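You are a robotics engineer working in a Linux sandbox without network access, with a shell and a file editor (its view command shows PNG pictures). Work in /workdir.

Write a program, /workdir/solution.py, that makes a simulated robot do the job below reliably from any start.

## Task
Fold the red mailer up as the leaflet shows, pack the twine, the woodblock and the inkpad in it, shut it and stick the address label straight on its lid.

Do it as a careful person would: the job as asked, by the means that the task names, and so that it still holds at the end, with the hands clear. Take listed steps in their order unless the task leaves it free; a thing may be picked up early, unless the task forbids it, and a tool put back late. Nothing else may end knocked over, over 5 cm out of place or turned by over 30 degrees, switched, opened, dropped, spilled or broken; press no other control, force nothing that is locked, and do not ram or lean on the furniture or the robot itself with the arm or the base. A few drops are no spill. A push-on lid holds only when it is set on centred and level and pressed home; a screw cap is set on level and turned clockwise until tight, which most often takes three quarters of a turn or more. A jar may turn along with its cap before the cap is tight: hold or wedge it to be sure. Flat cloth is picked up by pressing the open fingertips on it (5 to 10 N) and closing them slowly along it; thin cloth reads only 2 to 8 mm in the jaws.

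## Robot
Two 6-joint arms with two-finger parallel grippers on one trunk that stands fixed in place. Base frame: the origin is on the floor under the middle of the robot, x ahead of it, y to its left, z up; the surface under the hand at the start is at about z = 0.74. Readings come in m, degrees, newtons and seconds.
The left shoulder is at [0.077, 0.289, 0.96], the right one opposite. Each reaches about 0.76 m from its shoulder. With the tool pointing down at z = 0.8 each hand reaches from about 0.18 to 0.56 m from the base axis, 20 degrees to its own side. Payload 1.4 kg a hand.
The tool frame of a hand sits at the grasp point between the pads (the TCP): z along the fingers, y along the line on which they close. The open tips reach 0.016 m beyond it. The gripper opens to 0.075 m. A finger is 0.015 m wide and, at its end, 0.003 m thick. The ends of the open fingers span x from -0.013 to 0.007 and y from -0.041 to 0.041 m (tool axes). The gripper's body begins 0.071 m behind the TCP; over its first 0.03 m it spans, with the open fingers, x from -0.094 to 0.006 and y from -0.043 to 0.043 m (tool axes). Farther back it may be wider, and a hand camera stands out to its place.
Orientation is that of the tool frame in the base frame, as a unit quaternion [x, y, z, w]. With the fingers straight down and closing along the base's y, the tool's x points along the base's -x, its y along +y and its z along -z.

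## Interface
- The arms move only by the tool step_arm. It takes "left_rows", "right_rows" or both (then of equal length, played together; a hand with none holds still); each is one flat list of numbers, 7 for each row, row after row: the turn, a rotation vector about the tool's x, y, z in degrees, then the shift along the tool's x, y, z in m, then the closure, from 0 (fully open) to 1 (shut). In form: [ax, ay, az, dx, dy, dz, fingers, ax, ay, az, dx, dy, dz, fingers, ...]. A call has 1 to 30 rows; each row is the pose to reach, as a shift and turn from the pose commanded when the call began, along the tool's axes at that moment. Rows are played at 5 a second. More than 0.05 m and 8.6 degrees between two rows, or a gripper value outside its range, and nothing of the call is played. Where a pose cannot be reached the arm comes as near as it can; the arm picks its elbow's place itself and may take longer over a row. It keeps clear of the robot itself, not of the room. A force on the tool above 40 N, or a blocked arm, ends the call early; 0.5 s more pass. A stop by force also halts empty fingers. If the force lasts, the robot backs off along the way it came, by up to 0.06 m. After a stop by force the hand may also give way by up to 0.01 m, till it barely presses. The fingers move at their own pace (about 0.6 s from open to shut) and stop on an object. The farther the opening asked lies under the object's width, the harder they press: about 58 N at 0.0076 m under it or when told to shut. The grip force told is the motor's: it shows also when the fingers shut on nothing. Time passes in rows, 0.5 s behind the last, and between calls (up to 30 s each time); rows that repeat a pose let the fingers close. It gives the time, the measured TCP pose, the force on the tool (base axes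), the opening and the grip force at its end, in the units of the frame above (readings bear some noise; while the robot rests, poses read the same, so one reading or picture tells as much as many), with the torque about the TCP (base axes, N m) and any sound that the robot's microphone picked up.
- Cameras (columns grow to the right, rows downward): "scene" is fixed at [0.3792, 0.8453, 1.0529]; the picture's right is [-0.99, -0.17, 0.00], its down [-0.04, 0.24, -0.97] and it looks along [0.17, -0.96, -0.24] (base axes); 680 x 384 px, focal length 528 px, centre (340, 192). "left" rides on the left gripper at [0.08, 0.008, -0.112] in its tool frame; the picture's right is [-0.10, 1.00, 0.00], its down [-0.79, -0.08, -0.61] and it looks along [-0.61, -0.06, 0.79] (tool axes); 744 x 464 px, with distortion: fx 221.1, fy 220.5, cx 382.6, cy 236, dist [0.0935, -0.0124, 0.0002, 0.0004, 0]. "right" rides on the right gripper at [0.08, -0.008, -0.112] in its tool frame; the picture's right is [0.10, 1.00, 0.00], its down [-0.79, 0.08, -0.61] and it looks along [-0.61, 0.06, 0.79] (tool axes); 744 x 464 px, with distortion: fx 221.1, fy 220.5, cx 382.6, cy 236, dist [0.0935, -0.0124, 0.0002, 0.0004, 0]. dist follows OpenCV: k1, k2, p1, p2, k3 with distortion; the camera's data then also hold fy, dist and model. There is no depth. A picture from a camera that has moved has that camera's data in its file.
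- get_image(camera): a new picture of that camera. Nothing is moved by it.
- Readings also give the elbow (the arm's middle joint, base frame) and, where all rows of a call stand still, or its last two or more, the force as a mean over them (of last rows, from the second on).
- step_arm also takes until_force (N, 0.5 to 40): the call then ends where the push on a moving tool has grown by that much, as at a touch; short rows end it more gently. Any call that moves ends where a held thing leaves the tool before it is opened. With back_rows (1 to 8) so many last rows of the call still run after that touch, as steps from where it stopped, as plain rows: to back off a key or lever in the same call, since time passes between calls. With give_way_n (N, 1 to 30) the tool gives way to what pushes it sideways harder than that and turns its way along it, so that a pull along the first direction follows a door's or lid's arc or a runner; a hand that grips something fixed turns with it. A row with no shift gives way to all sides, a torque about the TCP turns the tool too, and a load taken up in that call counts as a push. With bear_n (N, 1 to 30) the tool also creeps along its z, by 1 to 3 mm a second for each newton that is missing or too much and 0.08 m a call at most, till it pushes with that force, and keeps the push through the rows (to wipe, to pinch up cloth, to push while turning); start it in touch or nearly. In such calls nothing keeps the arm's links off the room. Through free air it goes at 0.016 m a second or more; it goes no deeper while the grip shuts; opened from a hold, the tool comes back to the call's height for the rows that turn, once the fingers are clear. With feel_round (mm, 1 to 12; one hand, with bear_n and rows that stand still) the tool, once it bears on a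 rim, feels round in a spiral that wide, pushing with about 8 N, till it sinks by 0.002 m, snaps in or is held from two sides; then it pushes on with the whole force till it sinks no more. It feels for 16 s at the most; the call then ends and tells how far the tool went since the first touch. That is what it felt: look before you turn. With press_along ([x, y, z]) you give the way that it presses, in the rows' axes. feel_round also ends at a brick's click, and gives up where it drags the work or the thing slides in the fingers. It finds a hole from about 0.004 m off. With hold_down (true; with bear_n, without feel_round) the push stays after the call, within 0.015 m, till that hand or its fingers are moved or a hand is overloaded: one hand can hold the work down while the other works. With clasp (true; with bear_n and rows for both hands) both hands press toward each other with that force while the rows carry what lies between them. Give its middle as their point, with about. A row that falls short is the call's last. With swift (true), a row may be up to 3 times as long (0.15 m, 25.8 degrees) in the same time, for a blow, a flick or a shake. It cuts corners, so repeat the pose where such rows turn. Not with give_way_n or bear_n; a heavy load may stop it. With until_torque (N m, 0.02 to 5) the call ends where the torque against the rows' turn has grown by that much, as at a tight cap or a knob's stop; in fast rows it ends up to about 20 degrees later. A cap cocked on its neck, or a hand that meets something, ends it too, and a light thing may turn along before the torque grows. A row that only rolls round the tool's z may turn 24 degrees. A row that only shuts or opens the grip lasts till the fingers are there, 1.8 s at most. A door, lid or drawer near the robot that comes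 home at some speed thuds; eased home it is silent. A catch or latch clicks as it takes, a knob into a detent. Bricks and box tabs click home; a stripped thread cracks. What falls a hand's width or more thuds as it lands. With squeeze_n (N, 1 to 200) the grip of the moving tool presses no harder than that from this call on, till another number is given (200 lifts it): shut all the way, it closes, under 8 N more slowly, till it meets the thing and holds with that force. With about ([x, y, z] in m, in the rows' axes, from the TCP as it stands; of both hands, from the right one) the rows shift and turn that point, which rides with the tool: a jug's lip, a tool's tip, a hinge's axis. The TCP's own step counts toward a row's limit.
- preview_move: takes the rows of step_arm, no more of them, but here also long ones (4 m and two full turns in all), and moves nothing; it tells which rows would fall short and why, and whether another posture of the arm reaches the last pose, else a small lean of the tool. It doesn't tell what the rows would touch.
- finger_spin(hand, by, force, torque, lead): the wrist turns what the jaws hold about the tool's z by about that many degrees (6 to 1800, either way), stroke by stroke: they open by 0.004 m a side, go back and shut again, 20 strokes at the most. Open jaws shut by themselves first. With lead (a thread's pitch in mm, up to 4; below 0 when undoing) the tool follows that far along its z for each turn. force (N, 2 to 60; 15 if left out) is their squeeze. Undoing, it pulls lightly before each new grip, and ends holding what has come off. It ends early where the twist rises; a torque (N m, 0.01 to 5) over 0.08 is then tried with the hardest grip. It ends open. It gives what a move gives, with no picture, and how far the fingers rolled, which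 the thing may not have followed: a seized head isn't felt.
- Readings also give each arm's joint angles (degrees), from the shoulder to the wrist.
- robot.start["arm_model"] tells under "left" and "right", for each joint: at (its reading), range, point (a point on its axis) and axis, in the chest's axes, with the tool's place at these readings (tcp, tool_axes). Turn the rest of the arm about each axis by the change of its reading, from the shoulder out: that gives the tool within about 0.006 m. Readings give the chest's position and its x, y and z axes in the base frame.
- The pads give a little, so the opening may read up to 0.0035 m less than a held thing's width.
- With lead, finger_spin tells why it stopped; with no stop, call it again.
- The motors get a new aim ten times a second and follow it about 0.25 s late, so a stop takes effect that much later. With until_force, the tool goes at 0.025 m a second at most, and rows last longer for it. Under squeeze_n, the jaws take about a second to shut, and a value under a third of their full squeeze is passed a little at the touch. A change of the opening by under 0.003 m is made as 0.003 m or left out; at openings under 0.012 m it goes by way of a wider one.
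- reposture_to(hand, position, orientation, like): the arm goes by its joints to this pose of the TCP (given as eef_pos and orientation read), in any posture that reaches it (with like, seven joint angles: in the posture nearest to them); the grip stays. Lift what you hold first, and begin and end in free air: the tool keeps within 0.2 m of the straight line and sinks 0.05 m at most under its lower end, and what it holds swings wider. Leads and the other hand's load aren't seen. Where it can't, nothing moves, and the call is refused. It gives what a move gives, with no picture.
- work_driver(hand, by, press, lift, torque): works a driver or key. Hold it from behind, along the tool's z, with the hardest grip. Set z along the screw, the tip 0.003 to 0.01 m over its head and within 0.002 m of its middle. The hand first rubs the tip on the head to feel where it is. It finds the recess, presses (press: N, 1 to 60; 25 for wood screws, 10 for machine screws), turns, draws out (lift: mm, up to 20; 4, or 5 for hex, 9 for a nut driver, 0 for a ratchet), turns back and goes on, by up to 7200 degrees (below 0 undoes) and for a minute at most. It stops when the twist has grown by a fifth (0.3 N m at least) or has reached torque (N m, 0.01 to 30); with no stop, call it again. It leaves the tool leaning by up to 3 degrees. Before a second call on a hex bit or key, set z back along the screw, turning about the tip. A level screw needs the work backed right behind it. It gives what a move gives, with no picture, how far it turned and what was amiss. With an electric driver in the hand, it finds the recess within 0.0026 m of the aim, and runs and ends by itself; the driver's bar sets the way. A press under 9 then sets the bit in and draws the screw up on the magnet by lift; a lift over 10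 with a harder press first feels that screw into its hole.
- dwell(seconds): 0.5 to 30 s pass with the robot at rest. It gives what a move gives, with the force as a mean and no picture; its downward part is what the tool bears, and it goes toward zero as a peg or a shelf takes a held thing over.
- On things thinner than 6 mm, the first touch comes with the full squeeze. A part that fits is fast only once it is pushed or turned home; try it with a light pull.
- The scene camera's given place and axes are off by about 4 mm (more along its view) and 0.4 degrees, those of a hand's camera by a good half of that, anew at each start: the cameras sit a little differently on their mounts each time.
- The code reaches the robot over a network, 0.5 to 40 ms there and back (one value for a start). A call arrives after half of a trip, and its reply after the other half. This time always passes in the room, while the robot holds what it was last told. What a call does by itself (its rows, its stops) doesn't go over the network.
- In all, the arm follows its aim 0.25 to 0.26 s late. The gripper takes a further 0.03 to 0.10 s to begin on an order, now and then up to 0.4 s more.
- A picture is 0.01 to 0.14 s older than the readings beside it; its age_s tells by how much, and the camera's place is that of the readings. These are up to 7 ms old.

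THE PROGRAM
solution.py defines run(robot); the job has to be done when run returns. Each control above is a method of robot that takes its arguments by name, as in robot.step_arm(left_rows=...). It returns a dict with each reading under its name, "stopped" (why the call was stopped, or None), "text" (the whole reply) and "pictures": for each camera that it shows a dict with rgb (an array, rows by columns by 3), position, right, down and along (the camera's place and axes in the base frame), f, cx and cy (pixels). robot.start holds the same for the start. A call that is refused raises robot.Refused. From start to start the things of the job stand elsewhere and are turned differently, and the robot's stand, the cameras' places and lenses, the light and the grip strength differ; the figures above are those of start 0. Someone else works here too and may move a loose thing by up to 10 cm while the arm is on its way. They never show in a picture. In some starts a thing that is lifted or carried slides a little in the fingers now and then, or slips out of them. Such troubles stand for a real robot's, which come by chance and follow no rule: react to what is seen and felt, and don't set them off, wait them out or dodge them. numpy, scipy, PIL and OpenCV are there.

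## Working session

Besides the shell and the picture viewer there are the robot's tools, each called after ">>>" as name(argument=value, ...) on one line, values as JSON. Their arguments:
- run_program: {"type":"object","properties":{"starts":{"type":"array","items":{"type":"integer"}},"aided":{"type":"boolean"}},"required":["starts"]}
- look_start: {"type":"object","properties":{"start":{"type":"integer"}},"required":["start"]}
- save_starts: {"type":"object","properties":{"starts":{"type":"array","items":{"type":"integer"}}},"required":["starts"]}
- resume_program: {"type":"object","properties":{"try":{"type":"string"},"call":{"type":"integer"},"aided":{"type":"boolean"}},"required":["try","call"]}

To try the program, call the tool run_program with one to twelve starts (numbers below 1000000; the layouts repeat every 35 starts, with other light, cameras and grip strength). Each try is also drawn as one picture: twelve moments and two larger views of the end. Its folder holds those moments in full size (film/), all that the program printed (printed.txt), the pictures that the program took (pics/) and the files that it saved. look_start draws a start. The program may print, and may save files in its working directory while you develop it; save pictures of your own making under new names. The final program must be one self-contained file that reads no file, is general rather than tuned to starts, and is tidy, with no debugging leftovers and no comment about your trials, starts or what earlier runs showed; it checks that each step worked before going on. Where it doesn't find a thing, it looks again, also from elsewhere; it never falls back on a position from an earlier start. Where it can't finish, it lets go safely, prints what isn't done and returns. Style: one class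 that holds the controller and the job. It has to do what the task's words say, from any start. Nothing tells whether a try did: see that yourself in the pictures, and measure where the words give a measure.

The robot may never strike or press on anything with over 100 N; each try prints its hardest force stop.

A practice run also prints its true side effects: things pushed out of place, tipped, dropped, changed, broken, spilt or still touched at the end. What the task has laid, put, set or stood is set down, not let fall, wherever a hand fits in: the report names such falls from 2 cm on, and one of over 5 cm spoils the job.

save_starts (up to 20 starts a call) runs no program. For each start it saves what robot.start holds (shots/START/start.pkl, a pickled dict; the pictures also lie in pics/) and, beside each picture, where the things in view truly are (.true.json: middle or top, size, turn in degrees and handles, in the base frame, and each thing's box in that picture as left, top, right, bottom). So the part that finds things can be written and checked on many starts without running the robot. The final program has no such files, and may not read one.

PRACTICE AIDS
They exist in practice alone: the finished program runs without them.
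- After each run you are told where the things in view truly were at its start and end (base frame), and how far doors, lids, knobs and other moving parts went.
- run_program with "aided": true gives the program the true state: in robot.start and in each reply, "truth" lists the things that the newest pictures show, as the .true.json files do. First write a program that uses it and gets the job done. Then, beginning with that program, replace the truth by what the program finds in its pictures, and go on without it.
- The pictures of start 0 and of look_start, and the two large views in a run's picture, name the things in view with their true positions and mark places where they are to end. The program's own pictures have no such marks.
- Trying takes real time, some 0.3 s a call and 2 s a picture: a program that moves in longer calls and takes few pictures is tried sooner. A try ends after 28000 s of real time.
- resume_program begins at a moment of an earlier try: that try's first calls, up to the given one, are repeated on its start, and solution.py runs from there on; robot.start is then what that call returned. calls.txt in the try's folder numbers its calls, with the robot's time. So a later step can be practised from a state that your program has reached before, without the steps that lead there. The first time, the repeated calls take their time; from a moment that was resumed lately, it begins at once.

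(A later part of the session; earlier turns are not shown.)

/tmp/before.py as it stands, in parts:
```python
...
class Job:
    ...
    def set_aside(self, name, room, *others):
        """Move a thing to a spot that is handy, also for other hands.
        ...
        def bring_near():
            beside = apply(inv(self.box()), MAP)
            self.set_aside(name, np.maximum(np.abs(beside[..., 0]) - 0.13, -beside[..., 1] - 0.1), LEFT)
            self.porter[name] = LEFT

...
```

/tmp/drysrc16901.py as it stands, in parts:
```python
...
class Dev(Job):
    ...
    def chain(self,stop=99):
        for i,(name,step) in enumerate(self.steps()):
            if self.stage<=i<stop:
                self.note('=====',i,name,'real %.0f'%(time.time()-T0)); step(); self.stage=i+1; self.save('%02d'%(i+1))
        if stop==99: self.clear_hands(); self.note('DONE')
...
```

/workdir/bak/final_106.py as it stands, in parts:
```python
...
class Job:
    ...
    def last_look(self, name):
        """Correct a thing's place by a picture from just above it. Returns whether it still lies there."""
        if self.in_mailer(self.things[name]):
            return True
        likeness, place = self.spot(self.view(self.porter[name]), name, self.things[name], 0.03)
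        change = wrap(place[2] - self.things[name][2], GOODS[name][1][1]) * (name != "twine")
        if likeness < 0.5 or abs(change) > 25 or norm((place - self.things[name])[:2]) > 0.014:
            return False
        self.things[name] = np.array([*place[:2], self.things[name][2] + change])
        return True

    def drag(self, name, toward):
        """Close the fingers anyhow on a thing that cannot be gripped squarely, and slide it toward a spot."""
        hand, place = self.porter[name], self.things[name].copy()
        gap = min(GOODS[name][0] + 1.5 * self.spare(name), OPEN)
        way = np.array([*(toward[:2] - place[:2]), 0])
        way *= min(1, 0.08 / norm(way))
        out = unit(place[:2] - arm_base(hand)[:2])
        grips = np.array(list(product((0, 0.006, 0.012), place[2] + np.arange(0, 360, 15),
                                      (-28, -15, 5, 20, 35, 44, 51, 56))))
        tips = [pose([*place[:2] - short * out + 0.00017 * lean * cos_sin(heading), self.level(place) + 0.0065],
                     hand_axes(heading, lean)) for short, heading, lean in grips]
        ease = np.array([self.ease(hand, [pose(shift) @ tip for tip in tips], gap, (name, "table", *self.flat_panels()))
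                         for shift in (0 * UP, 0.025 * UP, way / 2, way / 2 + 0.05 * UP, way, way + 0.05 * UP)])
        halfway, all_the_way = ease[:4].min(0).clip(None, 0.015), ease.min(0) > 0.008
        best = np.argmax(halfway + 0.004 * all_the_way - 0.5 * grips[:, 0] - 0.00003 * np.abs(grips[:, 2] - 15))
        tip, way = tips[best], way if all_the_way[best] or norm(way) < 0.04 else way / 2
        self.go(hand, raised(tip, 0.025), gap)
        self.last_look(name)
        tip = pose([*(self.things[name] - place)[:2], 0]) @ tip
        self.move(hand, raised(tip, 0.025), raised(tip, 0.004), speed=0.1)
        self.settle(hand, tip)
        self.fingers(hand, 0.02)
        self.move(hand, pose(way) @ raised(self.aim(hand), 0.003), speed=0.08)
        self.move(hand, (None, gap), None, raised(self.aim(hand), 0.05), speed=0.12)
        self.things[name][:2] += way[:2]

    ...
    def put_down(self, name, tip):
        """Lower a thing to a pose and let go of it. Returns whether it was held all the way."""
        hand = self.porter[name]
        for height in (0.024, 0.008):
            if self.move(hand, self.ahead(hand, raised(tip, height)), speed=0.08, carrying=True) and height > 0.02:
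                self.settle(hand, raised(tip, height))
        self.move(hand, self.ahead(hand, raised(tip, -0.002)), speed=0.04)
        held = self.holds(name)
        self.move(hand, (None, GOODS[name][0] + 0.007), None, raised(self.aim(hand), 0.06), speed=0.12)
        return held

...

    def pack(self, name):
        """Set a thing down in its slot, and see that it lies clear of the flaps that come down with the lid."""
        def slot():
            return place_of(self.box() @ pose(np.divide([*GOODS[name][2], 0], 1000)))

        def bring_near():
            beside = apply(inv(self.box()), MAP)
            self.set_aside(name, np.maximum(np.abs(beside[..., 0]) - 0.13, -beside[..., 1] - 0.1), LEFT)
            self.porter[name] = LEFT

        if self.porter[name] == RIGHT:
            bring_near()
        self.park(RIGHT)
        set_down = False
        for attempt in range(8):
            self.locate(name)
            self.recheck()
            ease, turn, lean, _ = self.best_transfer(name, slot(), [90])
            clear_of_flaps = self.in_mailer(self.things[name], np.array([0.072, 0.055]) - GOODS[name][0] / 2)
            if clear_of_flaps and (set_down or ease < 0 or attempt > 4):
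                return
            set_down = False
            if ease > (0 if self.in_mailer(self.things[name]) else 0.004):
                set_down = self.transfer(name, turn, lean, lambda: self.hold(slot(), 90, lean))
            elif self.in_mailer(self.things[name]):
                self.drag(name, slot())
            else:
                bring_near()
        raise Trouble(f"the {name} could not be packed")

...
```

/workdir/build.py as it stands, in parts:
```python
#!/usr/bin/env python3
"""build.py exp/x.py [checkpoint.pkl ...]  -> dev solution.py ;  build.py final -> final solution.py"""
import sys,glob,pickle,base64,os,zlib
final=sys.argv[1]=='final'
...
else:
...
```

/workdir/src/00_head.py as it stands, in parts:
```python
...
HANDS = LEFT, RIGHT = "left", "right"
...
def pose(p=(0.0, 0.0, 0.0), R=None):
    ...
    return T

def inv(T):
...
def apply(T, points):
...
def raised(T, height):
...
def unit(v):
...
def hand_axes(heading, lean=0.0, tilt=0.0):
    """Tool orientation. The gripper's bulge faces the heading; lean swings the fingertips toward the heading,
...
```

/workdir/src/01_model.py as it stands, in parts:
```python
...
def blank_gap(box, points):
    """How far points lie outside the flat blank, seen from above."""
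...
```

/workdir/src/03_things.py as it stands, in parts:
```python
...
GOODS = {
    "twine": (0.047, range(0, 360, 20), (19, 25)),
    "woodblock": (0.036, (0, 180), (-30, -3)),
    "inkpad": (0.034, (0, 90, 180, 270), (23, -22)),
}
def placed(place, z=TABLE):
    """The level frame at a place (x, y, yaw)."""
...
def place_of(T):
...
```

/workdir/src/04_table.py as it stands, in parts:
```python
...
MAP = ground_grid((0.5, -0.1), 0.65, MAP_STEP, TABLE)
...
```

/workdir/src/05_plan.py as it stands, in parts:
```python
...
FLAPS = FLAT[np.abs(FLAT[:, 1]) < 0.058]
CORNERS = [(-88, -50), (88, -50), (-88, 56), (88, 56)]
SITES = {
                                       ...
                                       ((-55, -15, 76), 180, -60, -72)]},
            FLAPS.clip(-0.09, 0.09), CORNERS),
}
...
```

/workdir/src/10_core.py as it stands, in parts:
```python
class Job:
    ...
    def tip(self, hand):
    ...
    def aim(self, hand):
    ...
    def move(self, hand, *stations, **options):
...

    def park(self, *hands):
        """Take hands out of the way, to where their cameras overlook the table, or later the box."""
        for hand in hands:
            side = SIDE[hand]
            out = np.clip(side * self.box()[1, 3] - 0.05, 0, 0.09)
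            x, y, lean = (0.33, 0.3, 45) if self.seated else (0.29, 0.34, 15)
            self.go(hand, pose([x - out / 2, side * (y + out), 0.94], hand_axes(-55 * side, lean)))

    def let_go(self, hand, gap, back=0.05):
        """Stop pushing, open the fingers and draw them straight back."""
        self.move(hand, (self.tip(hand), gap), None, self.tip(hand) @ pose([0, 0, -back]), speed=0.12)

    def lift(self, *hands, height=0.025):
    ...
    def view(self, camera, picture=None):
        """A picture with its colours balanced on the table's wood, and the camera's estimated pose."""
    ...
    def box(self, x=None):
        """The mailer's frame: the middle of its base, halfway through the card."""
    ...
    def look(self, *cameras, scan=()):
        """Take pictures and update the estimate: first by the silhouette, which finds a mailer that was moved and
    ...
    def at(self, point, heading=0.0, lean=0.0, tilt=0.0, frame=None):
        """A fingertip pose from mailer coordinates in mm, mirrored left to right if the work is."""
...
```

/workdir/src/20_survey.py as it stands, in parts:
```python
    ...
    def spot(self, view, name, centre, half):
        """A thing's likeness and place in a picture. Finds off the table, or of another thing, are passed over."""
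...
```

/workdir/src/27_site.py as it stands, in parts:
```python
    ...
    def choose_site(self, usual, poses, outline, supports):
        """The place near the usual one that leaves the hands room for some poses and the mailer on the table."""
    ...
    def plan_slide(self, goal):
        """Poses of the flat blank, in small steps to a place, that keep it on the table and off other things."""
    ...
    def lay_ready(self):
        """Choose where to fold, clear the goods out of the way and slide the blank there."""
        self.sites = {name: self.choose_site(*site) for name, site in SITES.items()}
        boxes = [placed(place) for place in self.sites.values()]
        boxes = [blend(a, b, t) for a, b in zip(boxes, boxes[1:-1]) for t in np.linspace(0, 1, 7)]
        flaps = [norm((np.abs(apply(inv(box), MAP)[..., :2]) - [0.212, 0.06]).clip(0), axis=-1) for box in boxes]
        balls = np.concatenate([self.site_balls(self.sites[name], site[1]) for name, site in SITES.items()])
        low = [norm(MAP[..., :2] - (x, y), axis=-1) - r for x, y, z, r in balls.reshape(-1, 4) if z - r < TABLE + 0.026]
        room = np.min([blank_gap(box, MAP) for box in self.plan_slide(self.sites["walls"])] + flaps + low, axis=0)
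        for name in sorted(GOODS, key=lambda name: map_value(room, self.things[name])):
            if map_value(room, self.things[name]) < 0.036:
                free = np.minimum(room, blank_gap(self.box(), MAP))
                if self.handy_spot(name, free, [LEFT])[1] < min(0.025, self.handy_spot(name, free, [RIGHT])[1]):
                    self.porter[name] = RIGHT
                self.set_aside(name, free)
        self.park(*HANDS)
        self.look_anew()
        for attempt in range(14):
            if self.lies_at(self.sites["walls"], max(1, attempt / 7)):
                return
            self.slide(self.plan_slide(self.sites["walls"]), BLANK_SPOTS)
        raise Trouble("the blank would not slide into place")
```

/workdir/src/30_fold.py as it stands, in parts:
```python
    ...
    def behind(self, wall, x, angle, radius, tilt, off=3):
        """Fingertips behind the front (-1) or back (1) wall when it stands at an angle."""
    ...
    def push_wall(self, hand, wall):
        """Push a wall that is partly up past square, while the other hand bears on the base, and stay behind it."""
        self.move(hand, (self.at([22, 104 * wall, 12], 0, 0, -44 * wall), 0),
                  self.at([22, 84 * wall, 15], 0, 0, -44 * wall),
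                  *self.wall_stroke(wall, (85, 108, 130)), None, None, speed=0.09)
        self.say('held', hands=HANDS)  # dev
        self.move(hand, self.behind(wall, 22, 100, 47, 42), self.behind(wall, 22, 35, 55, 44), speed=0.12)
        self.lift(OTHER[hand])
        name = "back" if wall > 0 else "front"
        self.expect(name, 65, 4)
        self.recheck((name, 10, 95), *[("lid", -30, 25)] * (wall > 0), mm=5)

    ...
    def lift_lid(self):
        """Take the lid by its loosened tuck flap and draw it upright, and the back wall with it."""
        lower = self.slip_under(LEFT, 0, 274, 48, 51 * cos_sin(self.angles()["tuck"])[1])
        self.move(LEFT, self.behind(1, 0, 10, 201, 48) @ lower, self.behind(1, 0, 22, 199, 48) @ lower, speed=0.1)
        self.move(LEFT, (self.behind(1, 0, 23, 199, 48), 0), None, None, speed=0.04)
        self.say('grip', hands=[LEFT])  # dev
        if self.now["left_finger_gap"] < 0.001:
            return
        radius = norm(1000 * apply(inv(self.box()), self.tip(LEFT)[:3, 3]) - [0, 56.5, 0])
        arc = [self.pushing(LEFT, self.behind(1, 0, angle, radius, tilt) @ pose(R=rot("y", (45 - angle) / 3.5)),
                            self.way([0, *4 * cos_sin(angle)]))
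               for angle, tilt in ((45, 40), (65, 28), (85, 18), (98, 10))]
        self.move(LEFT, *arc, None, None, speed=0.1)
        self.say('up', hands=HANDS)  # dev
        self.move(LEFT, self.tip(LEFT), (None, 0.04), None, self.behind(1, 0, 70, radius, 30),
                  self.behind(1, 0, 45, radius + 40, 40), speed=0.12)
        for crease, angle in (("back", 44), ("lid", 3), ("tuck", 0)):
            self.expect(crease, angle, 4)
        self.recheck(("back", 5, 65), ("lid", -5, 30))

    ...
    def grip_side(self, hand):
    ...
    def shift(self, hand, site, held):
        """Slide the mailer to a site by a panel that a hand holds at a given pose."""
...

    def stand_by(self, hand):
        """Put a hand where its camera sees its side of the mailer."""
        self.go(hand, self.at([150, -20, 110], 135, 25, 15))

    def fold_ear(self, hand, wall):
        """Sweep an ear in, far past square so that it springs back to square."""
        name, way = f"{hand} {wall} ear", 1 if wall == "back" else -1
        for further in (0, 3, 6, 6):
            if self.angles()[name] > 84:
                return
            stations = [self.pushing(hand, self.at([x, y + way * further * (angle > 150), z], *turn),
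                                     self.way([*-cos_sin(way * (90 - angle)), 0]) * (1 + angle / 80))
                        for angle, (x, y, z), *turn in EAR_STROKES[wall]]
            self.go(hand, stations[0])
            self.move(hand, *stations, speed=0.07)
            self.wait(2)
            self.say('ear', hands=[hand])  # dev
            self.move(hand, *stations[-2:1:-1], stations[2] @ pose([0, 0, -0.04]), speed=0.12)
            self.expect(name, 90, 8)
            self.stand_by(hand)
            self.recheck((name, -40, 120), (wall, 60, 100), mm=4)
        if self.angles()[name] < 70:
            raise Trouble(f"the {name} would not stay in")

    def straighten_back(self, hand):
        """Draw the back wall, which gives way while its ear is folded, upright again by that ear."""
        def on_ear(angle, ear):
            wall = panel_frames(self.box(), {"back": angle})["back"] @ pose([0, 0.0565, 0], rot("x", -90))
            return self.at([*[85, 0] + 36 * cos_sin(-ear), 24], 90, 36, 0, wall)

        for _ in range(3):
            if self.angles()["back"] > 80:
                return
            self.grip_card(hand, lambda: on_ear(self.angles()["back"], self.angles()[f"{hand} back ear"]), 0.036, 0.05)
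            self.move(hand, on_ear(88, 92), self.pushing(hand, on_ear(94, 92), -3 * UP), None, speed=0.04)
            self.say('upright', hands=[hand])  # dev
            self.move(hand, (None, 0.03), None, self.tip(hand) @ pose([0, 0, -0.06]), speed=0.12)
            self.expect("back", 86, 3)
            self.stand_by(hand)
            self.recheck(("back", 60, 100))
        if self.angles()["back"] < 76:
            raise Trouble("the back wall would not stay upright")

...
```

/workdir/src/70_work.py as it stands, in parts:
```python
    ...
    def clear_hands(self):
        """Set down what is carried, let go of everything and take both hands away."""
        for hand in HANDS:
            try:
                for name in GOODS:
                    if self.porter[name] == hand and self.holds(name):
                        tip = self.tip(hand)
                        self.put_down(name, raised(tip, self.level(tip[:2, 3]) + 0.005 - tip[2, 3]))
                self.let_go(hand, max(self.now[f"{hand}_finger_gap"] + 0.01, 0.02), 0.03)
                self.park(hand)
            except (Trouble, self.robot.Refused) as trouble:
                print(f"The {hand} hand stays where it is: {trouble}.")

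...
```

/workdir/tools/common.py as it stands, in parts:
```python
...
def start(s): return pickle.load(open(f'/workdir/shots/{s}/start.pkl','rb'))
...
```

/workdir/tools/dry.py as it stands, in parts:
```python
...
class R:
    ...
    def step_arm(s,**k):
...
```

```bash
cd /workdir && cat src/50_shut.py
```

```text
    # ------------------------------------------------------------------ shutting

    def on_lid(self, lid, x=56, y=0):
        """Fingertips that come from the side to a point on the lid."""
        return self.at([x, y, 71], *((180, 60) if self.mirror > 0 else (0, -60)), 0, lid)

    def at_wing(self, angle, radius, gap, lid, off=4):
        """Fingertips with a gap (mm), of which the front one is behind a wing that is folded by an angle."""
        c, s = cos_sin(angle)
        return self.on_lid(lid, 77 + radius * c + off * s, -radius * s + off * c + gap / 2)

    def at_tuck(self, angle, radius, lid, off=3):
        """Fingertips behind the tuck flap that is folded by an angle. They roll along with it."""
        c, s = cos_sin(angle)
        point = self.at([0, -radius * s + off * c, 110 + radius * c + off * s], frame=lid)[:3, 3]
        return pose(point, self.at([0, 0, 0], 180, 25, np.interp(angle, (0, 114), (15, -40)))[:3, :3])

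    def push_flap(self, hand, pushes):
        """Push on a flap (fingertip pose, gap, force) while the other hand holds the lid against it."""
        holder = OTHER[hand]
        calm = self.aim(holder)
        self.play({hand: [(self.pushing(hand, tip, force), gap) for tip, gap, force in pushes],
                   holder: [self.pushing(holder, calm, -0.8 * force, tip[:3, 3]) for tip, _, force in pushes]},
                  speed=0.07, in_step=True)
        return calm

    def fold_wing(self, hand):
        """Fold a wing flat onto the lid and pinch it there, so that it later springs back to just past square."""
        self.mirror, name = -SIDE[hand], f"{hand} wing"
        for force in (3.5, 5, 6):
            self.go(hand, self.at_wing(0, 41, 0, self.lid(), 22))
            self.recheck((name, -10, 120))
            lid = self.lid()
            calm = self.push_flap(hand, [(self.at_wing(angle, radius, gap, lid), gap / 1000,
                                          -force * lid[:3, :2] @ (cos_sin(90 - angle) * [self.mirror, 1]))
                                         for angle, radius, gap in WING_STROKE])
            self.say('folded', hands=HANDS)  # dev
            self.play({hand: [(self.on_lid(lid), 0.012), None], OTHER[hand]: [calm]}, speed=0.05)
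            self.fingers(hand, 0)
            self.say('pinch', hands=[hand])  # dev
            if 0.003 < self.now[f"{hand}_finger_gap"] < 0.007:
                self.expect(name, 172, 2)
                return
            self.let_go(hand, 0.03, 0.09)
        raise Trouble(f"the {name} would not fold")

    def fold_wings(self):
        """Fold both wings and, holding the lid by the left one, lower it until the box takes the right one in."""
        self.mirror = 1
        self.park(LEFT)
        turn = self.on_lid(self.lid(-9))[:3, :3]
        self.grip_card(RIGHT, lambda: pose(self.on_lid(self.lid())[:3, 3], turn), 0.055, 0.085)
        self.things = {"label": self.things["label"]}
        self.shift(RIGHT, "lid", self.on_lid(self.lid(6)))
        self.move(RIGHT, self.pushing(RIGHT, self.on_lid(self.lid(8)), -4 * UP), None)
        self.expect("lid", 6, 3)
        self.fold_wing(LEFT)
        grip = self.on_lid(pose())
        self.let_go(RIGHT, 0.04, 0.09)
        self.move(LEFT, self.pushing(LEFT, self.lid() @ grip, -4 * UP))
        for seconds in (6, 15):
            self.fold_wing(RIGHT)
            self.wait(seconds)
            self.let_go(RIGHT, 0.014, 0.07)
            self.expect("right wing", 100, 5)
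            self.recheck(("right wing", 40, 125))
            if self.angles()["right wing"] > 88:
                break
        self.move(LEFT, *[self.pushing(LEFT, self.lid(angle) @ grip, -4 * UP) for angle in (20, 32, 44, 55)],
                  speed=0.06)
        self.say('lowered', hands=[LEFT])  # dev

    def lead_tuck(self, further):
        """Fold the tuck flap and lower the lid while a finger holds the flap in. Returns whether it went in."""
        self.expect("lid", 53, 4)
        self.go(RIGHT, self.at_tuck(0, 44, self.lid(), 22))
        self.recheck(mm=4)
        lid = self.lid()
        grip = inv(lid) @ self.tip(LEFT)
        self.note('grip', 1000 * grip[:3, 3], turn_of(inv(pose(R=hand_axes(180, -60))) @ grip))  # dev

        def held():
            return self.tip(LEFT) @ inv(grip)

        def lower(angle, tuck):
            goal = held() @ pose(R=rot("x", angle))
            self.play({LEFT: [goal @ inv(held()) @ self.aim(LEFT)],
                       RIGHT: [self.ahead(RIGHT, self.at_tuck(tuck, 31, goal))]},
                      speed=0.04)
            self.say('lower', hands=HANDS)  # dev

        calm = self.push_flap(RIGHT, [(self.at_tuck(angle, radius, lid), 0, -force * lid[:3, 1:3] @ cos_sin(angle))
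                                      for angle, radius, force in TUCK_STROKE])
        self.wait(2)
        self.say('over', hands=HANDS)  # dev
        self.play({LEFT: [calm], RIGHT: [self.at_tuck(124 + further, 32, lid)]}, speed=0.06)
        self.move(RIGHT, self.ahead(RIGHT, self.at_tuck(124 + further, 32, held())))
        self.say('tuck', hands=HANDS)  # dev
        height = self.tip(LEFT)[2, 3]
        lower(9, 122 + further)
        lower(6, 116 + further / 2)
        sunk = self.tip(LEFT)[2, 3] < height - 0.012
        if sunk:
            lower(5, 114)
        self.move(RIGHT, *[pose(self.way([0, -0.025, z])) @ self.tip(RIGHT) for z in (0.015, 0.05)])
        self.say('off')  # dev
        self.expect("lid", 72 if sunk else 62, 3)
        self.expect("tuck", 100, 4)
        return sunk and not self.looks_rather(self.look_at_lid(), {"tuck": 65})

    def look_at_lid(self):
        self.go(RIGHT, self.at([105, -25, 110], 90, 20, 20))
        return self.recheck(mm=6)

    def tuck_in(self):
        """Lead the tuck flap in, draw the left fingers out from under the lid and press the lid down."""
        ajar = self.aim(LEFT)
        for further in (2, 8, 14, 14):
            if self.lead_tuck(further):
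                break
            self.move(LEFT, raised(ajar, 0.003), speed=0.04)
            self.expect("tuck", 68, 5)
        else:
            raise Trouble("the tuck flap would not go in")
        for _ in range(3):
            self.move(RIGHT, self.at([88, -10, 72], 90, 20, 20))
            self.press(RIGHT, self.at([85, -10, 60], 90, 20, 20))
            self.say('wall', hands=HANDS)  # dev
            self.move(LEFT, (self.tip(LEFT), 0.012), None, self.tip(LEFT) @ pose([0, 0, -0.06]), speed=0.06)
            self.say('out', hands=HANDS)  # dev
            self.move(RIGHT, self.tip(RIGHT) @ pose([0, 0, -0.03]))
            self.look_at_lid()
            if apply(inv(self.box()), self.tip(LEFT)[:3, 3])[0] < -0.092:
                break

        def on_top(angle, off=0):
            return pose(self.at([20, 2 + off, 92], frame=self.lid(angle))[:3, 3], above[:3, :3])

        above = self.at([95, -20, 150], 90, 20, 20)
        for force in (4, 6, 8):
            self.move(RIGHT, above, on_top(55, 20))
            self.move(RIGHT, on_top(72), on_top(80), on_top(90), self.pushing(RIGHT, on_top(91), -force * UP),
                      speed=0.05)
            self.wait(4)
            self.say('pressed', hands=[RIGHT])  # dev
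            self.move(RIGHT, on_top(90, 60), speed=0.08)
            for crease, angle in (("lid", 90), ("tuck", 90), ("left wing", 98), ("front", 89)):
                self.expect(crease, angle, 1)
            if not self.looks_rather(self.recheck(), *({"lid": angle} for angle in (80, 70, 55, 35))):
                return
        raise Trouble("the lid would not stay shut")

    # ------------------------------------------------------------------ labelling

    def on_label(self, label, grip, y, z, gap=0.0):
        """Fingers that come in over the label's free end: y is how far the lower tip is past it (mm), z its height."""
        heading, lean, tilt = grip
        sign = 1 if heading == 0 else -1
        return self.at([0, y - 40, z], heading, lean, sign * tilt, label) @ pose([0, sign * gap / 2, 0])

    def label_spot(self):
        return self.box() @ pose(LABEL_SPOT)

    def plan_label(self):
        """The grip for the label, how far the feeder must move to allow it, and the mailer's place for laying it on."""
        label, here = placed(self.things["label"], TABLE + FEEDER), place_of(self.box())
        across = min(self.sites["lid"][1], 0)
        places = np.array([here] + [(x, across, yaw) for yaw in (-95, -80, -65, -50) for x in (0.44, 0.47)])
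        shoves = np.array([0, 0.06] if map_value(self.map["low"], apply(label, [0, 0.105, 0])) > 0.08 else [0])
        cost = np.add.outer(0.008 * (shoves > 0),
                            0.006 * (places != here).any(1) + 0.00002 * np.abs(places - here)[:, 2])
        spots = [placed(place) @ pose(LABEL_SPOT) for place in places]
        pinning = [np.array([arm_balls(LEFT, pose(spot[:3, 3], hand_axes(heading, lean)), 0)[16:]
                             for heading in (-120, -90, -60) for lean in (15, 40)]) for spot in spots]

        def laying_room(grip, spot, left_arms):
            tip = self.on_label(spot, (*grip[:2], 42), 10, 8)
            balls = arm_balls(RIGHT, tip, 0)
            bulk = balls[norm(balls[:, :3] - tip[:3, 3], axis=1) > 0.06]
            return min(0.002 * self.margin(RIGHT, tip), block_gap(bulk, *TRUNK).min(),
                       (bulk[:, 2] - bulk[:, 3]).min() - TABLE,
                       block_gap(bulk, spot @ pose(-LABEL_SPOT), (0.089, 0.058, 0.06)).min(),
                       0.006 + 0.4 * ball_gap(left_arms, balls).min(1).max())

        best = -np.inf, None
        for grip in product((0, 180), range(-60, 41, 10), (45, 38, 30)):
            taking = np.min([self.ease(RIGHT, [self.on_label(label, grip, y + 1000 * far, z) for far in shoves], 0.03,
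                                       ("feeder", "arm")) for y, z in ((8, -3), (-12, 5), (12, 35))], axis=0)
            laying = [laying_room(grip, spot, arms) for spot, arms in zip(spots, pinning)]
            awkward = 0.0003 * (45 - grip[2]) + 0.00012 * abs(grip[1])
            merit = np.minimum.outer(taking, laying).clip(None, 0.024) - cost - awkward
            if merit.max() > best[0]:
                i, k = np.unravel_index(merit.argmax(), merit.shape)
                best = merit.max(), (grip, shoves[i], places[k])
        self.note('label plan', (round(best[0], 3), *best[1][:2], best[1][2][2].round()))  # dev
        return best[1]

    def shove_feeder(self, far):
        """Push the feeder along the label's length, with the open fingers astride the label."""
        label, way = placed(self.things["label"], TABLE + FEEDER), np.sign(far)
        along, touch = way * label[:3, 1], self.at([0, 38 - 66 * way, -16], 90, 8 * way, 0, label)
        before = pose(-0.012 * along) @ touch
        self.go(RIGHT, raised(before, 0.03), OPEN)
        self.settle(RIGHT, raised(before, 0.03))
        self.move(RIGHT, before, self.pushing(RIGHT, pose((abs(far) + 0.035) * along) @ touch, 12 * along), None,
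                  speed=0.04)
        self.note('shoved', 1000 * (inv(label) @ self.tip(RIGHT))[:3, 3], self.now['right_contact_force'])  # dev
        self.things["label"] = place_of(pose((self.tip(RIGHT) - touch)[:3, 3] @ along * along) @ label)
        self.move(RIGHT, *[pose(height * UP - 0.01 * along) @ self.tip(RIGHT) for height in (0, 0.05)], speed=0.08)

    def take_label(self, grip):
        """Pinch the label's free end and peel it off the feeder. Gives the fingertips' pose on the label.

        The label is too thin to show in the fingers' gap, but they press harder on it than on each other."""
        self.fingers(RIGHT, 0)
        self.wait(0.5)
        empty = 1.14 * self.now["right_grip_force"]
        for attempt, depth in enumerate((4, 4, 7, 7, 2, 2, 4, 4)):
            place = self.things["label"]
            self.go(RIGHT, self.on_label(placed(place, TABLE + FEEDER), grip, -16, 14), 0.03)
            likeness, found = find_thing(self.view(RIGHT), "label", place, 0.012)
            self.seen("label", likeness, found)  # dev
            if likeness > 0.55 and abs(wrap(found[2] - place[2])) < 10:
                place = found
            elif attempt % 2 == 0:
                self.locate("label")
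                continue
            label = placed(place, TABLE + FEEDER)
            before, under = (self.on_label(label, grip, y, -7, 0.03) for y in (-13, depth))
            self.move(RIGHT, before, speed=0.06)
            self.settle(RIGHT, before)
            self.move(RIGHT, under @ inv(before) @ self.aim(RIGHT), speed=0.05)
            self.settle(RIGHT, under)
            trim = self.aim(RIGHT) @ inv(under)
            self.move(RIGHT, *[(trim @ self.on_label(label, grip, depth + y, z, gap), gap)
                               for y, z, gap in ((4, 2, 0.03), (5, 5, 0.015), (7, 8, 0))], None, None, None, speed=0.04)
            self.say('pinched', hands=[RIGHT])  # dev
            pinched = inv(label) @ self.tip(RIGHT)
            self.note('pinch', 1000 * pinched[:3, 3], '%.0f' % empty)  # dev
            self.move(RIGHT, *[self.on_label(label, grip, y, z) for y, z in ((14, 15), (16, 35), (10, 60), (-5, 105))],
                      speed=0.04)
            self.say('peeled', hands=[RIGHT])  # dev
            if self.now["right_grip_force"] > empty:
                return pinched
        raise Trouble("the label would not come off its feeder")

    def lay_label(self, grip, pinched):
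        """Set the label's far end on the lid, let the rest roll down, and pin it there while the fingers leave it."""
        free = 0.058 + norm(pinched[1:3, 3] + [0.018, 0])

        def laying(back, up):
            point = pinched[0, 3], 0.04 - back * free, up * free
            return self.label_spot() @ pose(point, rot("x", 42 - grip[2]) @ pinched[:3, :3])

        self.move(RIGHT, *self.route(RIGHT, raised(laying(0.59, 1), 0.034), 0, load=(0.04, 0.05)))
        self.recheck()
        self.move(RIGHT, laying(0.59, 1), speed=0.1)
        self.settle(RIGHT, laying(0.59, 1))
        trim = self.aim(RIGHT) @ inv(self.tip(RIGHT))
        stations = (0.62, 0.72), (0.76, 0.5), (0.88, 0.27), (0.94, 0.12)
        self.move(RIGHT, *[trim @ laying(*station) for station in stations], None, speed=0.04)
        self.say('laid', hands=[RIGHT])  # dev
        self.recheck()
        opened = self.aim(RIGHT) @ pose([0, 0.005 if grip[0] == 0 else -0.005, 0])
        away = [pose(self.way(shift)) @ opened for shift in ((0, -0.05, 0), (0, -0.055, 0.04))]
        self.press(LEFT, self.dabs([(0, 0.016)], [opened, *away])[0], 7)
        self.say('pinned', hands=HANDS)  # dev
        self.move(RIGHT, (opened, 0.016), None, None, *away, speed=0.05)
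        self.lift(LEFT)
        self.recheck()
        self.park(RIGHT)

    def dabs(self, points, shun=()):
        """Poses of the left fingertips on points of the label that leave most room, also to poses of the right hand."""
        points = apply(self.label_spot(), np.c_[points, np.zeros(len(points))])
        turns = np.array([hand_axes(heading, lean, tilt) for heading in range(-150, 31, 30)
                          for lean in (-15, 5, 25, 42) for tilt in (-30, -15, 0, 15, 30)])
        ease = np.min([self.ease(LEFT, [pose(point, R) for R in turns], 0, PANELS)
                       for point in (*points, points[0] + 0.025 * UP)], axis=0)
        balls = np.array([arm_balls(LEFT, pose(points[0], R), 0) for R in turns])
        balls[..., 3] += 0.2 * norm(balls[..., :3] - points[0], axis=-1).clip(None, 0.2) - 0.01
        for tip in shun:
            ease = np.minimum(ease, ball_gap(balls, arm_balls(RIGHT, tip, 0.016)).min(1))
        self.note('dabs', '%.3f' % ease.max())  # dev
        return [pose(point, turns[np.argmax(ease.clip(None, 0.03) - 0.02 * turns[:, 2, 2])]) for point in points]

    def stick_label(self):
        """Bring feeder and mailer into reach, lay the label on the lid, dab it down and put the feeder back."""
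        self.mirror = 1
        self.park(LEFT)
        self.locate("label")
        home = placed(self.things["label"])
        for attempt in range(5):
            grip, shove, place = self.plan_label()
            if not shove or attempt == 4:
                break
            self.shove_feeder(shove)
            self.locate("label")
        shoved = attempt > 0
        for height in (56, 55, 53, 52):
            if abs(wrap(place_of(self.box())[2] - place[2])) > 5:
                self.slide([blend(self.box(), placed(place, TABLE + CARD / 2), t) for t in np.linspace(0.2, 1, 5)],
                           [(x, y, height) for x in (-80, 80) for y in (-35, 0, 35)])
        self.park(LEFT)
        self.lay_label(grip, self.take_label(grip))
        dabs = self.dabs([(x, y) for y in (0.03, 0.01, -0.01, -0.028) for x in (-0.015, 0.015)])
        self.go(LEFT, raised(dabs[0], 0.025))
        for dab in dabs:
            self.move(LEFT, raised(dab, 0.013), raised(dab, 0.004), self.pushing(LEFT, dab, -4 * UP), None,
                      raised(dab, 0.013))
        self.say('dabbed')  # dev
        self.lift(LEFT)
        view = self.watch(LEFT, self.label_spot()[:3, 3], 0.1)
        self.recheck()
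        likeness, place = find_thing(view, "stuck label", self.box()[:3, 3], 0.06, TABLE + 0.06, True)
        self.seen("label", likeness, place)  # dev
        for _ in range(3):
            astray = (inv(home) @ placed(self.things["label"]))[1, 3]
            if shoved and astray > 0.015:
                self.shove_feeder(-astray)
        if likeness < 0.6 or abs(wrap(place[2] - place_of(self.box())[2], 180)) > 8:
            raise Trouble("the label does not lie straight on the lid")
```

```bash
cd /workdir && cat > solution.py <<'EOF'
def run(robot):
    print([l for l in robot.start["text"].split("\n") if not l.startswith(("right", "chest"))])
    r = robot.step_arm(left_rows=[0,0,0,0,0,0,0.427]*2)
    print([l for l in r["text"].split("\n") if not l.startswith(("right", "chest"))])
EOF
grep -h " down:" runs/08[3-9]*/log.txt runs/09*/log.txt runs/10*/log.txt 2>/dev/null | sed 's/.*F\[\([^]]*\)\].*/\1/' | awk '{print int(sqrt($1*$1+$2*$2+$3*$3)/4)*4}' | sort -n | uniq -c
```

```text
     48 0
    131 4
     39 8
     13 12
      7 16
      3 20
      2 24
```

>>> resume_program(try="runs/107_start496", call=68)

```text
start 496: the program ran to its end; ended at 107 s after 1 calls; force stops 1, the hardest at 40 N; side effects: none; picture: runs/108_start496/film.png
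truly, at the start (base frame, m): red mailer middle [0.377, -0.02, 0.741], turned 124.0 degrees; twine middle [0.586, 0.315, 0.749], turned -79.0 degrees; red mailer inside top [0.374, -0.022, 0.743], turned 124.0 degrees; woodblock middle [0.352, 0.272, 0.749], turned 63.0 degrees; inkpad middle [0.459, 0.26, 0.749], turned -124.0 degrees; address label middle [0.297, -0.332, 0.815], turned -124.0 degrees; label feeder middle [0.332, -0.356, 0.777], turned -124.0 degrees; red mailer right inner wall middle [0.275, 0.13, 0.741], turned to 0.0 degrees (shut 90.0, open 0.0); red mailer right front ear middle [0.385, 0.118, 0.741], turned to -0.0 degrees (shut 90.0, open 0.0); red mailer right wall top middle [0.293, 0.104, 0.741], turned to 0.0 degrees (shut 90.0, open 0.0); red mailer right outer wall middle [0.311, 0.077, 0.741], turned to -0.0 degrees (shut 90.0, open 0.0); folded red t-shirt middle [0.395, -0.595, 0.771], turned -89.0 degrees; red mailer right back ear middle [0.246, 0.023, 0.741], turned to 0.0 degrees (shut 90.0, open 0.0); red mailer front wall middle [0.448, 0.028, 0.741], turned to 0.0 degrees (shut 90.0, open 0.0); folded red t-shirt middle [0.405, -0.591, 0.75], turned -91.0 degrees; red mailer left lid wing middle [0.292, -0.197, 0.741], turned to 0.0 degrees (shut 90.0, open 0.0)
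truly, at the end (base frame, m): red mailer middle [0.377, -0.02, 0.741], turned 124.0 degrees; twine middle [0.586, 0.315, 0.749], turned -79.0 degrees; red mailer inside top [0.374, -0.022, 0.743], turned 124.0 degrees; woodblock middle [0.346, 0.352, 0.749], turned -61.0 degrees; inkpad middle [0.499, 0.341, 0.749], turned -90.0 degrees; address label middle [0.297, -0.332, 0.815], turned -124.0 degrees; label feeder middle [0.332, -0.356, 0.777], turned -124.0 degrees; red mailer right inner wall middle [0.275, 0.13, 0.741], turned to 0.0 degrees (shut 90.0, open 0.0); red mailer right front ear middle [0.385, 0.118, 0.741], turned to -0.0 degrees (shut 90.0, open 0.0); red mailer left lid wing middle [0.292, -0.197, 0.741], turned to 0.0 degrees (shut 90.0, open 0.0); red mailer right wall top middle [0.293, 0.104, 0.741], turned to 0.0 degrees (shut 90.0, open 0.0); red mailer right outer wall middle [0.311, 0.077, 0.741], turned to -0.0 degrees (shut 90.0, open 0.0); red mailer left back ear middle [0.37, -0.158, 0.741], turned to 0.0 degrees (shut 90.0, open 0.0); red mailer tuck flap middle [0.171, -0.161, 0.741], turned to -0.0 degrees (shut 90.0, open 0.0); red mailer lid middle [0.237, -0.116, 0.741], turned to -0.0 degrees (shut 90.0, open 0.0); folded red t-shirt middle [0.395, -0.595, 0.771], turned -89.0 degrees
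truly, parts that move: red mailer right inner wall turns from 90 (shut) to 0 (open) degrees: 0 at the start, 0 to 0 on the way, 0 at the end; red mailer right front ear turns from 90 (shut) to 0 (open) degrees: -0 at the start, -0 to -0 on the way, -0 at the end; red mailer right wall top turns from 90 (shut) to 0 (open) degrees: 0 at the start, 0 to 0 on the way, 0 at the end; red mailer right outer wall turns from 90 (shut) to 0 (open) degrees: -0 at the start, -0 to -0 on the way, -0 at the end; red mailer right back ear turns from 90 (shut) to 0 (open) degrees: 0 at the start, 0 to 0 on the way, 0 at the end; red mailer front wall turns from 90 (shut) to 0 (open) degrees: 0 at the start, 0 to 0 on the way, 0 at the end; red mailer left lid wing turns from 90 (shut) to 0 (open) degrees: 0 at the start, 0 to 0 on the way, 0 at the end; red mailer left back ear turns from 90 (shut) to 0 (open) degrees: 0 at the start, 0 to 0 on the way, 0 at the end
['time_s: 106.2', 'left_eef_pos: [0.3423, 0.3606, 0.76]', 'left_orientation: [0.506, 0.845, -0.068, 0.158]', 'left_contact_force: [-3.5, -0.4, 15.1]', 'left_moment: [0.17, 0.0, -0.02]', 'left_finger_gap: 0.0352', 'left_grip_force: 50.8', 'left_joint angles: [-14.5, 21.3, 0.0, 135.4, 15.9, 71.6, -75.1]', 'left_elbow: [0.1719, 0.329, 1.206]', "left joints allow a turn about the tool's z of: [40.0, -210.0]"]
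['time_s: 106.9', 'left_eef_pos: [0.3424, 0.3604, 0.759]', 'left_orientation: [0.507, 0.845, -0.068, 0.157]', 'left_contact_force: [1.5, 1.0, 2.1]', 'left_mean force: [-3.65, -1.11, 13.71]', 'left_moment: [0.07, 0.03, 0.0]', 'left_finger_gap: 0.0432', 'left_grip_force: 0.0', 'left_joint angles: [-14.4, 21.6, 0.0, 135.4, 15.6, 71.8, -75.1]', 'left_elbow: [0.173, 0.329, 1.2062]', "left joints allow a turn about the tool's z of: [40.0, -210.0]", 'stops so far: 1, the hardest at 40 N', 'stopped in row 1 (left hand): the force on the tool passed its limit at 40 N (the readings are from after the stop); the commanded pose is now the measured one']
```

```bash
cd /workdir && cp bak/final_106.py solution.py; grep -H " drag [twi]" runs/0[6-9]*/log.txt runs/10*/log.txt 2>/dev/null | sed 's/runs.//; s/.log.txt//' | cut -c1-110 | tail -40; cat src/04_table.py; sed -n 1,185p src/00_head.py | grep -n "def \|^[A-Z_]* =" | cut -c1-140
```

```text
066_start9:[480] drag twine 0.017
066_start9:[497] drag twine 0.017
068_start15:[114] drag woodblock 0.024
068_start15:[128] drag woodblock 0.072
068_start8:[509] drag inkpad 0.060
068_start8:[524] drag inkpad 0.056
068_start8:[541] drag inkpad 0.052
068_start8:[557] drag inkpad 0.053
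068_start8:[574] drag inkpad 0.050
068_start8:[589] drag inkpad 0.041
068_start8:[606] drag inkpad 0.036
068_start9:[508] drag woodblock 0.026
073_start19:[504] drag woodblock 0 0.016
073_start19:[521] drag woodblock 0 0.028
073_start26:[136] drag twine 0 0.018
073_start26:[153] drag twine 0 0.019
078_start8:[587] drag inkpad 0 0.033
082_start37:[94] drag woodblock 0 0.023
082_start55:[110] drag woodblock 0 0.017
083_start54:[507] drag woodblock 0 0.020
085_start107:[535] drag woodblock 0 0.023
085_start107:[558] drag woodblock 0 0.026
085_start107:[576] drag woodblock 0 0.025
085_start107:[591] drag woodblock 0 0.024
085_start107:[607] drag woodblock 0 0.031
085_start113:[563] drag inkpad 0 0.033
085_start114:[526] drag woodblock 0 0.023
085_start120:[93] drag woodblock 0 0.022
085_start120:[109] drag woodblock 0 0.031
086_start114:[536] drag woodblock 0 0.020
086_start131:[151] drag twine 0 0.019
087_start114:[537] drag woodblock 0 0.020
090_start114:[575] drag woodblock 0 0.028
090_start160:[125] drag woodblock 0 0.028
090_start166:[148] drag twine 0 0.019
090_start166:[168] drag twine 0 0.022
098_start352:[537] drag woodblock 0 0.028
098_start352:[560] drag woodblock 0 0.022
099_start352:[536] drag woodblock [6 297 44] [25 22 20 37 11 25]
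100_start166:[144] drag twine [0 0 -28] [24 43 56 55 61 45]

MAP_STEP = 0.005
MAP = ground_grid((0.5, -0.1), 0.65, MAP_STEP, TABLE)


def map_distance(mask):
    """For each cell of the map, how far away the marked cells are (below 0 among them)."""
    outside, inside = (cv2.distanceTransform(m.astype(np.uint8), cv2.DIST_L2, 5) for m in (~mask, mask))
    return (MAP_STEP * (outside - inside)).clip(-1, 1)


def map_value(layer, points):
    cells = np.rint((np.asarray(points)[..., :2] - MAP[0, 0, :2]) / MAP_STEP).astype(int).clip(0, len(MAP) - 1)
    return layer[cells[..., 1], cells[..., 0]]


def map_table(views, inside, known):
    """Maps of how far each spot is from the table's edge, from anything lying on it, and from anything tall.

    inside: points that are surely on the table; known: cells under things that are kept track of elsewhere."""
    pictures = np.array([sample(view["rgb"], project(view, MAP)) for view in views])
    wood, card, seen = is_wood(pictures), is_card(pictures), pictures.max(-1) > 85
    warmth = np.log((pictures[..., 1] - pictures[..., 2]).clip(0) + 15)
    best = -np.inf, None
    for turn in np.arange(-60, 60.1, 2):
        total, edges = 0, []
        for normal in (cos_sin(turn), cos_sin(turn - 90)):
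            shift = np.rint(2.4 * normal[::-1]).astype(int)
            inner, outer = (lambda a, s=s: np.roll(a, s * shift, (1, 2)) for s in (-1, 1))
            valid = inner(wood) & outer(seen & ~card)
            drop = ((inner(warmth) - outer(warmth)).clip(-0.3, 0.3) * valid).sum(0) / (valid.sum(0) + 1.5)
            depth = MAP[..., :2] @ normal - (inside @ normal).min()
            near = (depth > -0.35) & (depth < -0.01)
            votes = np.bincount((-depth[near] / 0.01).astype(int), drop[near])
            total += votes.max()
            edges.append(depth + 0.01 * (votes.argmax() + 0.5))
        if total > best[0]:
            best = total, np.min(edges, 0)
    edge = best[1]
    covered = (wood.sum(0) < 0.15 * seen.sum(0)) & (edge > 0.02) & ~known
    tall = covered & (is_paper(pictures).sum(0) > 0.3 * seen.sum(0))
    low, tall = (cv2.morphologyEx(m.astype(np.uint8), cv2.MORPH_OPEN, disc(5)) > 0 for m in (covered, tall))
    return {"edge": edge, "low": map_distance(low), "tall": map_distance(tall)}


17:HANDS = LEFT, RIGHT = "left", "right"
18:SIDE = {"left": 1.0, "right": -1.0}
19:OTHER = {"left": "right", "right": "left"}
20:DOWN = np.diag([-1.0, 1.0, -1.0])
21:UP = np.array([0.0, 0.0, 1.0])
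22:TABLE = 0.74
23:FEEDER = 0.075
24:LABEL_SPOT = np.array([0.018, 0.0, 0.0585])
25:OPEN = 0.075
26:TIP = np.array([0.0, 0.0, 0.0155])
29:Q_LOW = np.array([-148.0, -88.0, 2.0, -88.0, 2.0, -118.0])
30:Q_HIGH = np.array([173.0, 118.0, 175.0, 88.0, 178.0, 118.0])
31:STIFFNESS = np.radians([250.0, 330.0, 270.0, 20.0, 18.0, 12.0])
32:SLACK = np.array([0.03, 0.03, 0.03, 0.1, 0.1, 0.1])
33:FLEX = 0.12
34:JOINT_LEVER = np.array([0.45, 0.4, 0.4, 0.25, 0.2, 0.2])
38:def rot(axis, degrees):
45:def pose(p=(0.0, 0.0, 0.0), R=None):
53:def inv(T):
57:def apply(T, points):
61:def raised(T, height):
65:def cos_sin(degrees):
69:def turn_of(R):
74:def turned(vector):
79:def unit(v):
84:def wrap(degrees, period=360.0):
88:def blend(A, B, t):
92:def arm_base(hand):
96:def arm_chain(hand, q):
113:def arm_angles(hand, T):
134:def within_reach(hand, T):
144:def hand_axes(heading, lean=0.0, tilt=0.0):
150:def hand_balls(gap):
161:def arm_balls(hand, tip, gap):
173:def block_gap(balls, frame, half):
179:def ball_gap(a, b):
183:TRUNK = (pose([0.055, 0, 0.848]), np.array([0.115, 0.5, 0.033]))
```

```bash
cd /workdir && cat > /tmp/e.py <<'EOF'
import sys; sys.path.insert(0,'tools'); from ed import *
sub('10_core',
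('''    def park(self, *hands):
''','''    def park(self, *hands, gap=0.0):
'''),
('''hand_axes(-55 * side, lean)))
''','''hand_axes(-55 * side, lean)), gap)

    def retreat(self, hand, *stations):
        """Take a hand off the work, anew if a jolt stops it before it has got away."""
        first = self.tip(hand)
        for _ in range(3):
            if self.move(hand, *stations, speed=0.12) or norm((self.tip(hand) - first)[:3, 3]) > 0.025:
                return
'''),
('''        self.move(hand, (self.tip(hand), gap), None, self.tip(hand) @ pose([0, 0, -back]), speed=0.12)
''','''        self.retreat(hand, (self.tip(hand), gap), None, self.tip(hand) @ pose([0, 0, -back]))
'''))
sub('25_goods',
('''        likeness, place = self.spot(self.view(self.porter[name]), name, self.things[name], 0.03)
''','''        view = self.view(self.porter[name])
        likeness, place = self.spot(view, name, self.things[name], 0.035)
        old, new = (placed(spot)[:3, 3] - view["pose"][:3, 3] for spot in (self.things[name], place))
'''),
('''norm((place - self.things[name])[:2]) > 0.014:''','''norm(np.cross(unit(old), new)) > 0.014:'''),
('''        self.move(hand, (None, gap), None, raised(self.aim(hand), 0.05), speed=0.12)
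''','''        self.retreat(hand, (None, gap), None, raised(self.aim(hand), 0.05))
'''),
('''        self.move(hand, (None, GOODS[name][0] + 0.007), None, raised(self.aim(hand), 0.06), speed=0.12)
''','''        self.retreat(hand, (None, GOODS[name][0] + 0.007), None, raised(self.aim(hand), 0.06))
'''),
('''    def pack(self, name):
''','''    def bring_near(self, name):
        """Put a thing where the left hand can take it. If it lies behind the open lid, slide the box aside for that."""
        beside, (x, y, _) = (apply(inv(self.box()), points) for points in (MAP, placed(self.things[name])[:3, 3]))
        if abs(x) < 0.15 and 0.06 < y < 0.2:
            grip = {RIGHT: [((85, 0, 22), 90, 30, 0)], LEFT: []}
            self.sites["aside"] = self.choose_site(place_of(self.box() @ pose([x + 0.2, 0, 0])), grip, BASE, CORNERS)
            self.grip_side(RIGHT)
            self.leave_box("aside")
            self.set_aside(name, -beside[..., 0] - 0.13, LEFT)
            self.grip_side(RIGHT)
            self.leave_box("lid")
        else:
            self.set_aside(name, np.maximum(np.abs(beside[..., 0]) - 0.13, -beside[..., 1] - 0.1), LEFT)
        self.porter[name] = LEFT

    def pack(self, name):
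'''),
('''        def bring_near():
            beside = apply(inv(self.box()), MAP)
            self.set_aside(name, np.maximum(np.abs(beside[..., 0]) - 0.13, -beside[..., 1] - 0.1), LEFT)
            self.porter[name] = LEFT

        if self.porter[name] == RIGHT:
            bring_near()
''','''        if self.porter[name] == RIGHT:
            self.bring_near(name)
'''),
('''                bring_near()
''','''                self.bring_near(name)
'''),
('''        self.park(RIGHT)
        set_down = False
        for attempt in range(8):
''','''        self.park(RIGHT)
        set_down = False
        for attempt in range(8):
'''))
sub('30_fold',
('''    def stand_by(self, hand):
''','''    def leave_box(self, site):
        """Slide the box to a site by its right wall, which the right hand holds, and let go of it there."""
        self.park(LEFT)
        self.shift(RIGHT, site, self.at([85, 0, 24], 90, 30))
        self.let_go(RIGHT, 0.025, 0.07)
        self.look(*HANDS, "scene")
        self.park(RIGHT)

    def stand_by(self, hand):
'''),
('''        self.mirror = 1
        self.park(LEFT)
        self.shift(RIGHT, "lid", self.at([85, 0, 24], 90, 30))
        self.let_go(RIGHT, 0.025, 0.07)
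        self.look(*HANDS, "scene")
''','''        self.mirror = 1
        self.leave_box("lid")
'''))
sub('05_plan',('''FLAPS.clip(-0.09, 0.09), CORNERS''','BASE, CORNERS'),('CORNERS = [','BASE = FLAPS.clip(-0.09, 0.09)\nCORNERS = ['))
sub('27_site',
('''        flaps = [norm((np.abs(apply(inv(box), MAP)[..., :2]) - [0.212, 0.06]).clip(0), axis=-1) for box in boxes]
''','''        flaps = [map_oblong(box, 0.212, 0.06) for box in boxes]
        behind_lid = map_oblong(placed(self.sites["lid"]) @ pose([0, 0.2, 0]), 0.14, 0.2)
'''),
('''        room = np.min([blank_gap(box, MAP) for box in self.plan_slide(self.sites["walls"])] + flaps + low, axis=0)
''','''        swept = [blank_gap(box, MAP) for box in self.plan_slide(self.sites["walls"])]
        room = np.min([*swept, *flaps, behind_lid, *low], axis=0)
'''))
sub('04_table',('''def map_value(''','''def map_oblong(frame, *half):
    """For each cell of the map, how far away an oblong around a frame is."""
    return norm((np.abs(apply(inv(frame), MAP)[..., :2]) - half).clip(0), axis=-1)


def map_value('''))
sub('70_work',('''                self.park(hand)
''','''                self.park(hand, gap=self.gap[hand])
'''))
EOF
python3 /tmp/e.py && cat > exp/nostrip.py <<'EOF'
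_mo=map_oblong
def map_oblong(frame,*half):
    return _mo(frame,*half)+(half[0]<0.2)
def experiment(j): j.chain(10)
EOF
python3 build.py exp/nostrip.py; grep -n "set_down\|def lay_ready" src/*.py | head -3
```

```text
src/25_goods.py:176:        set_down = False
src/25_goods.py:183:            if clear_of_flaps and (set_down or ease < 0 or attempt > 4):
src/25_goods.py:185:            set_down = False
```

```bash
cd /workdir && cat > /tmp/e.py <<'EOF'
import sys; sys.path.insert(0,'tools'); from ed import *
sub('25_goods',
('''            self.grip_side(RIGHT)
            self.leave_box("aside")
''','''            self.porter[name] = LEFT
            self.grip_side(RIGHT)
            self.leave_box("aside")
'''),
('''-beside[..., 1] - 0.1), LEFT)
        self.porter[name] = LEFT
''','''-beside[..., 1] - 0.1), LEFT)
            self.porter[name] = LEFT
'''))
sub('30_fold',
('''self.move(hand, self.behind(wall, 22, 100, 47, 42), self.behind(wall, 22, 35, 55, 44), speed=0.12)''','''self.retreat(hand, self.behind(wall, 22, 100, 47, 42), self.behind(wall, 22, 35, 55, 44))'''),
('''        self.move(LEFT, self.tip(LEFT), (None, 0.04), None, self.behind(1, 0, 70, radius, 30),
                  self.behind(1, 0, 45, radius + 40, 40), speed=0.12)''','''        self.retreat(LEFT, self.tip(LEFT), (None, 0.04), None, self.behind(1, 0, 70, radius, 30),
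                     self.behind(1, 0, 45, radius + 40, 40))'''),
('''self.move(hand, *stations[-2:1:-1], stations[2] @ pose([0, 0, -0.04]), speed=0.12)''','''self.retreat(hand, *stations[-2:1:-1], stations[2] @ pose([0, 0, -0.04]))'''),
('''self.move(hand, (None, 0.03), None, self.tip(hand) @ pose([0, 0, -0.06]), speed=0.12)''','''self.retreat(hand, (None, 0.03), None, self.tip(hand) @ pose([0, 0, -0.06]))'''))
EOF
python3 /tmp/e.py && python3 build.py exp/nostrip.py; grep -n "speed=0.12" src/*.py | cut -c1-150
```

```text
src/10_core.py:222:            if self.move(hand, *stations, speed=0.12) or norm((self.tip(hand) - first)[:3, 3]) > 0.025:
```

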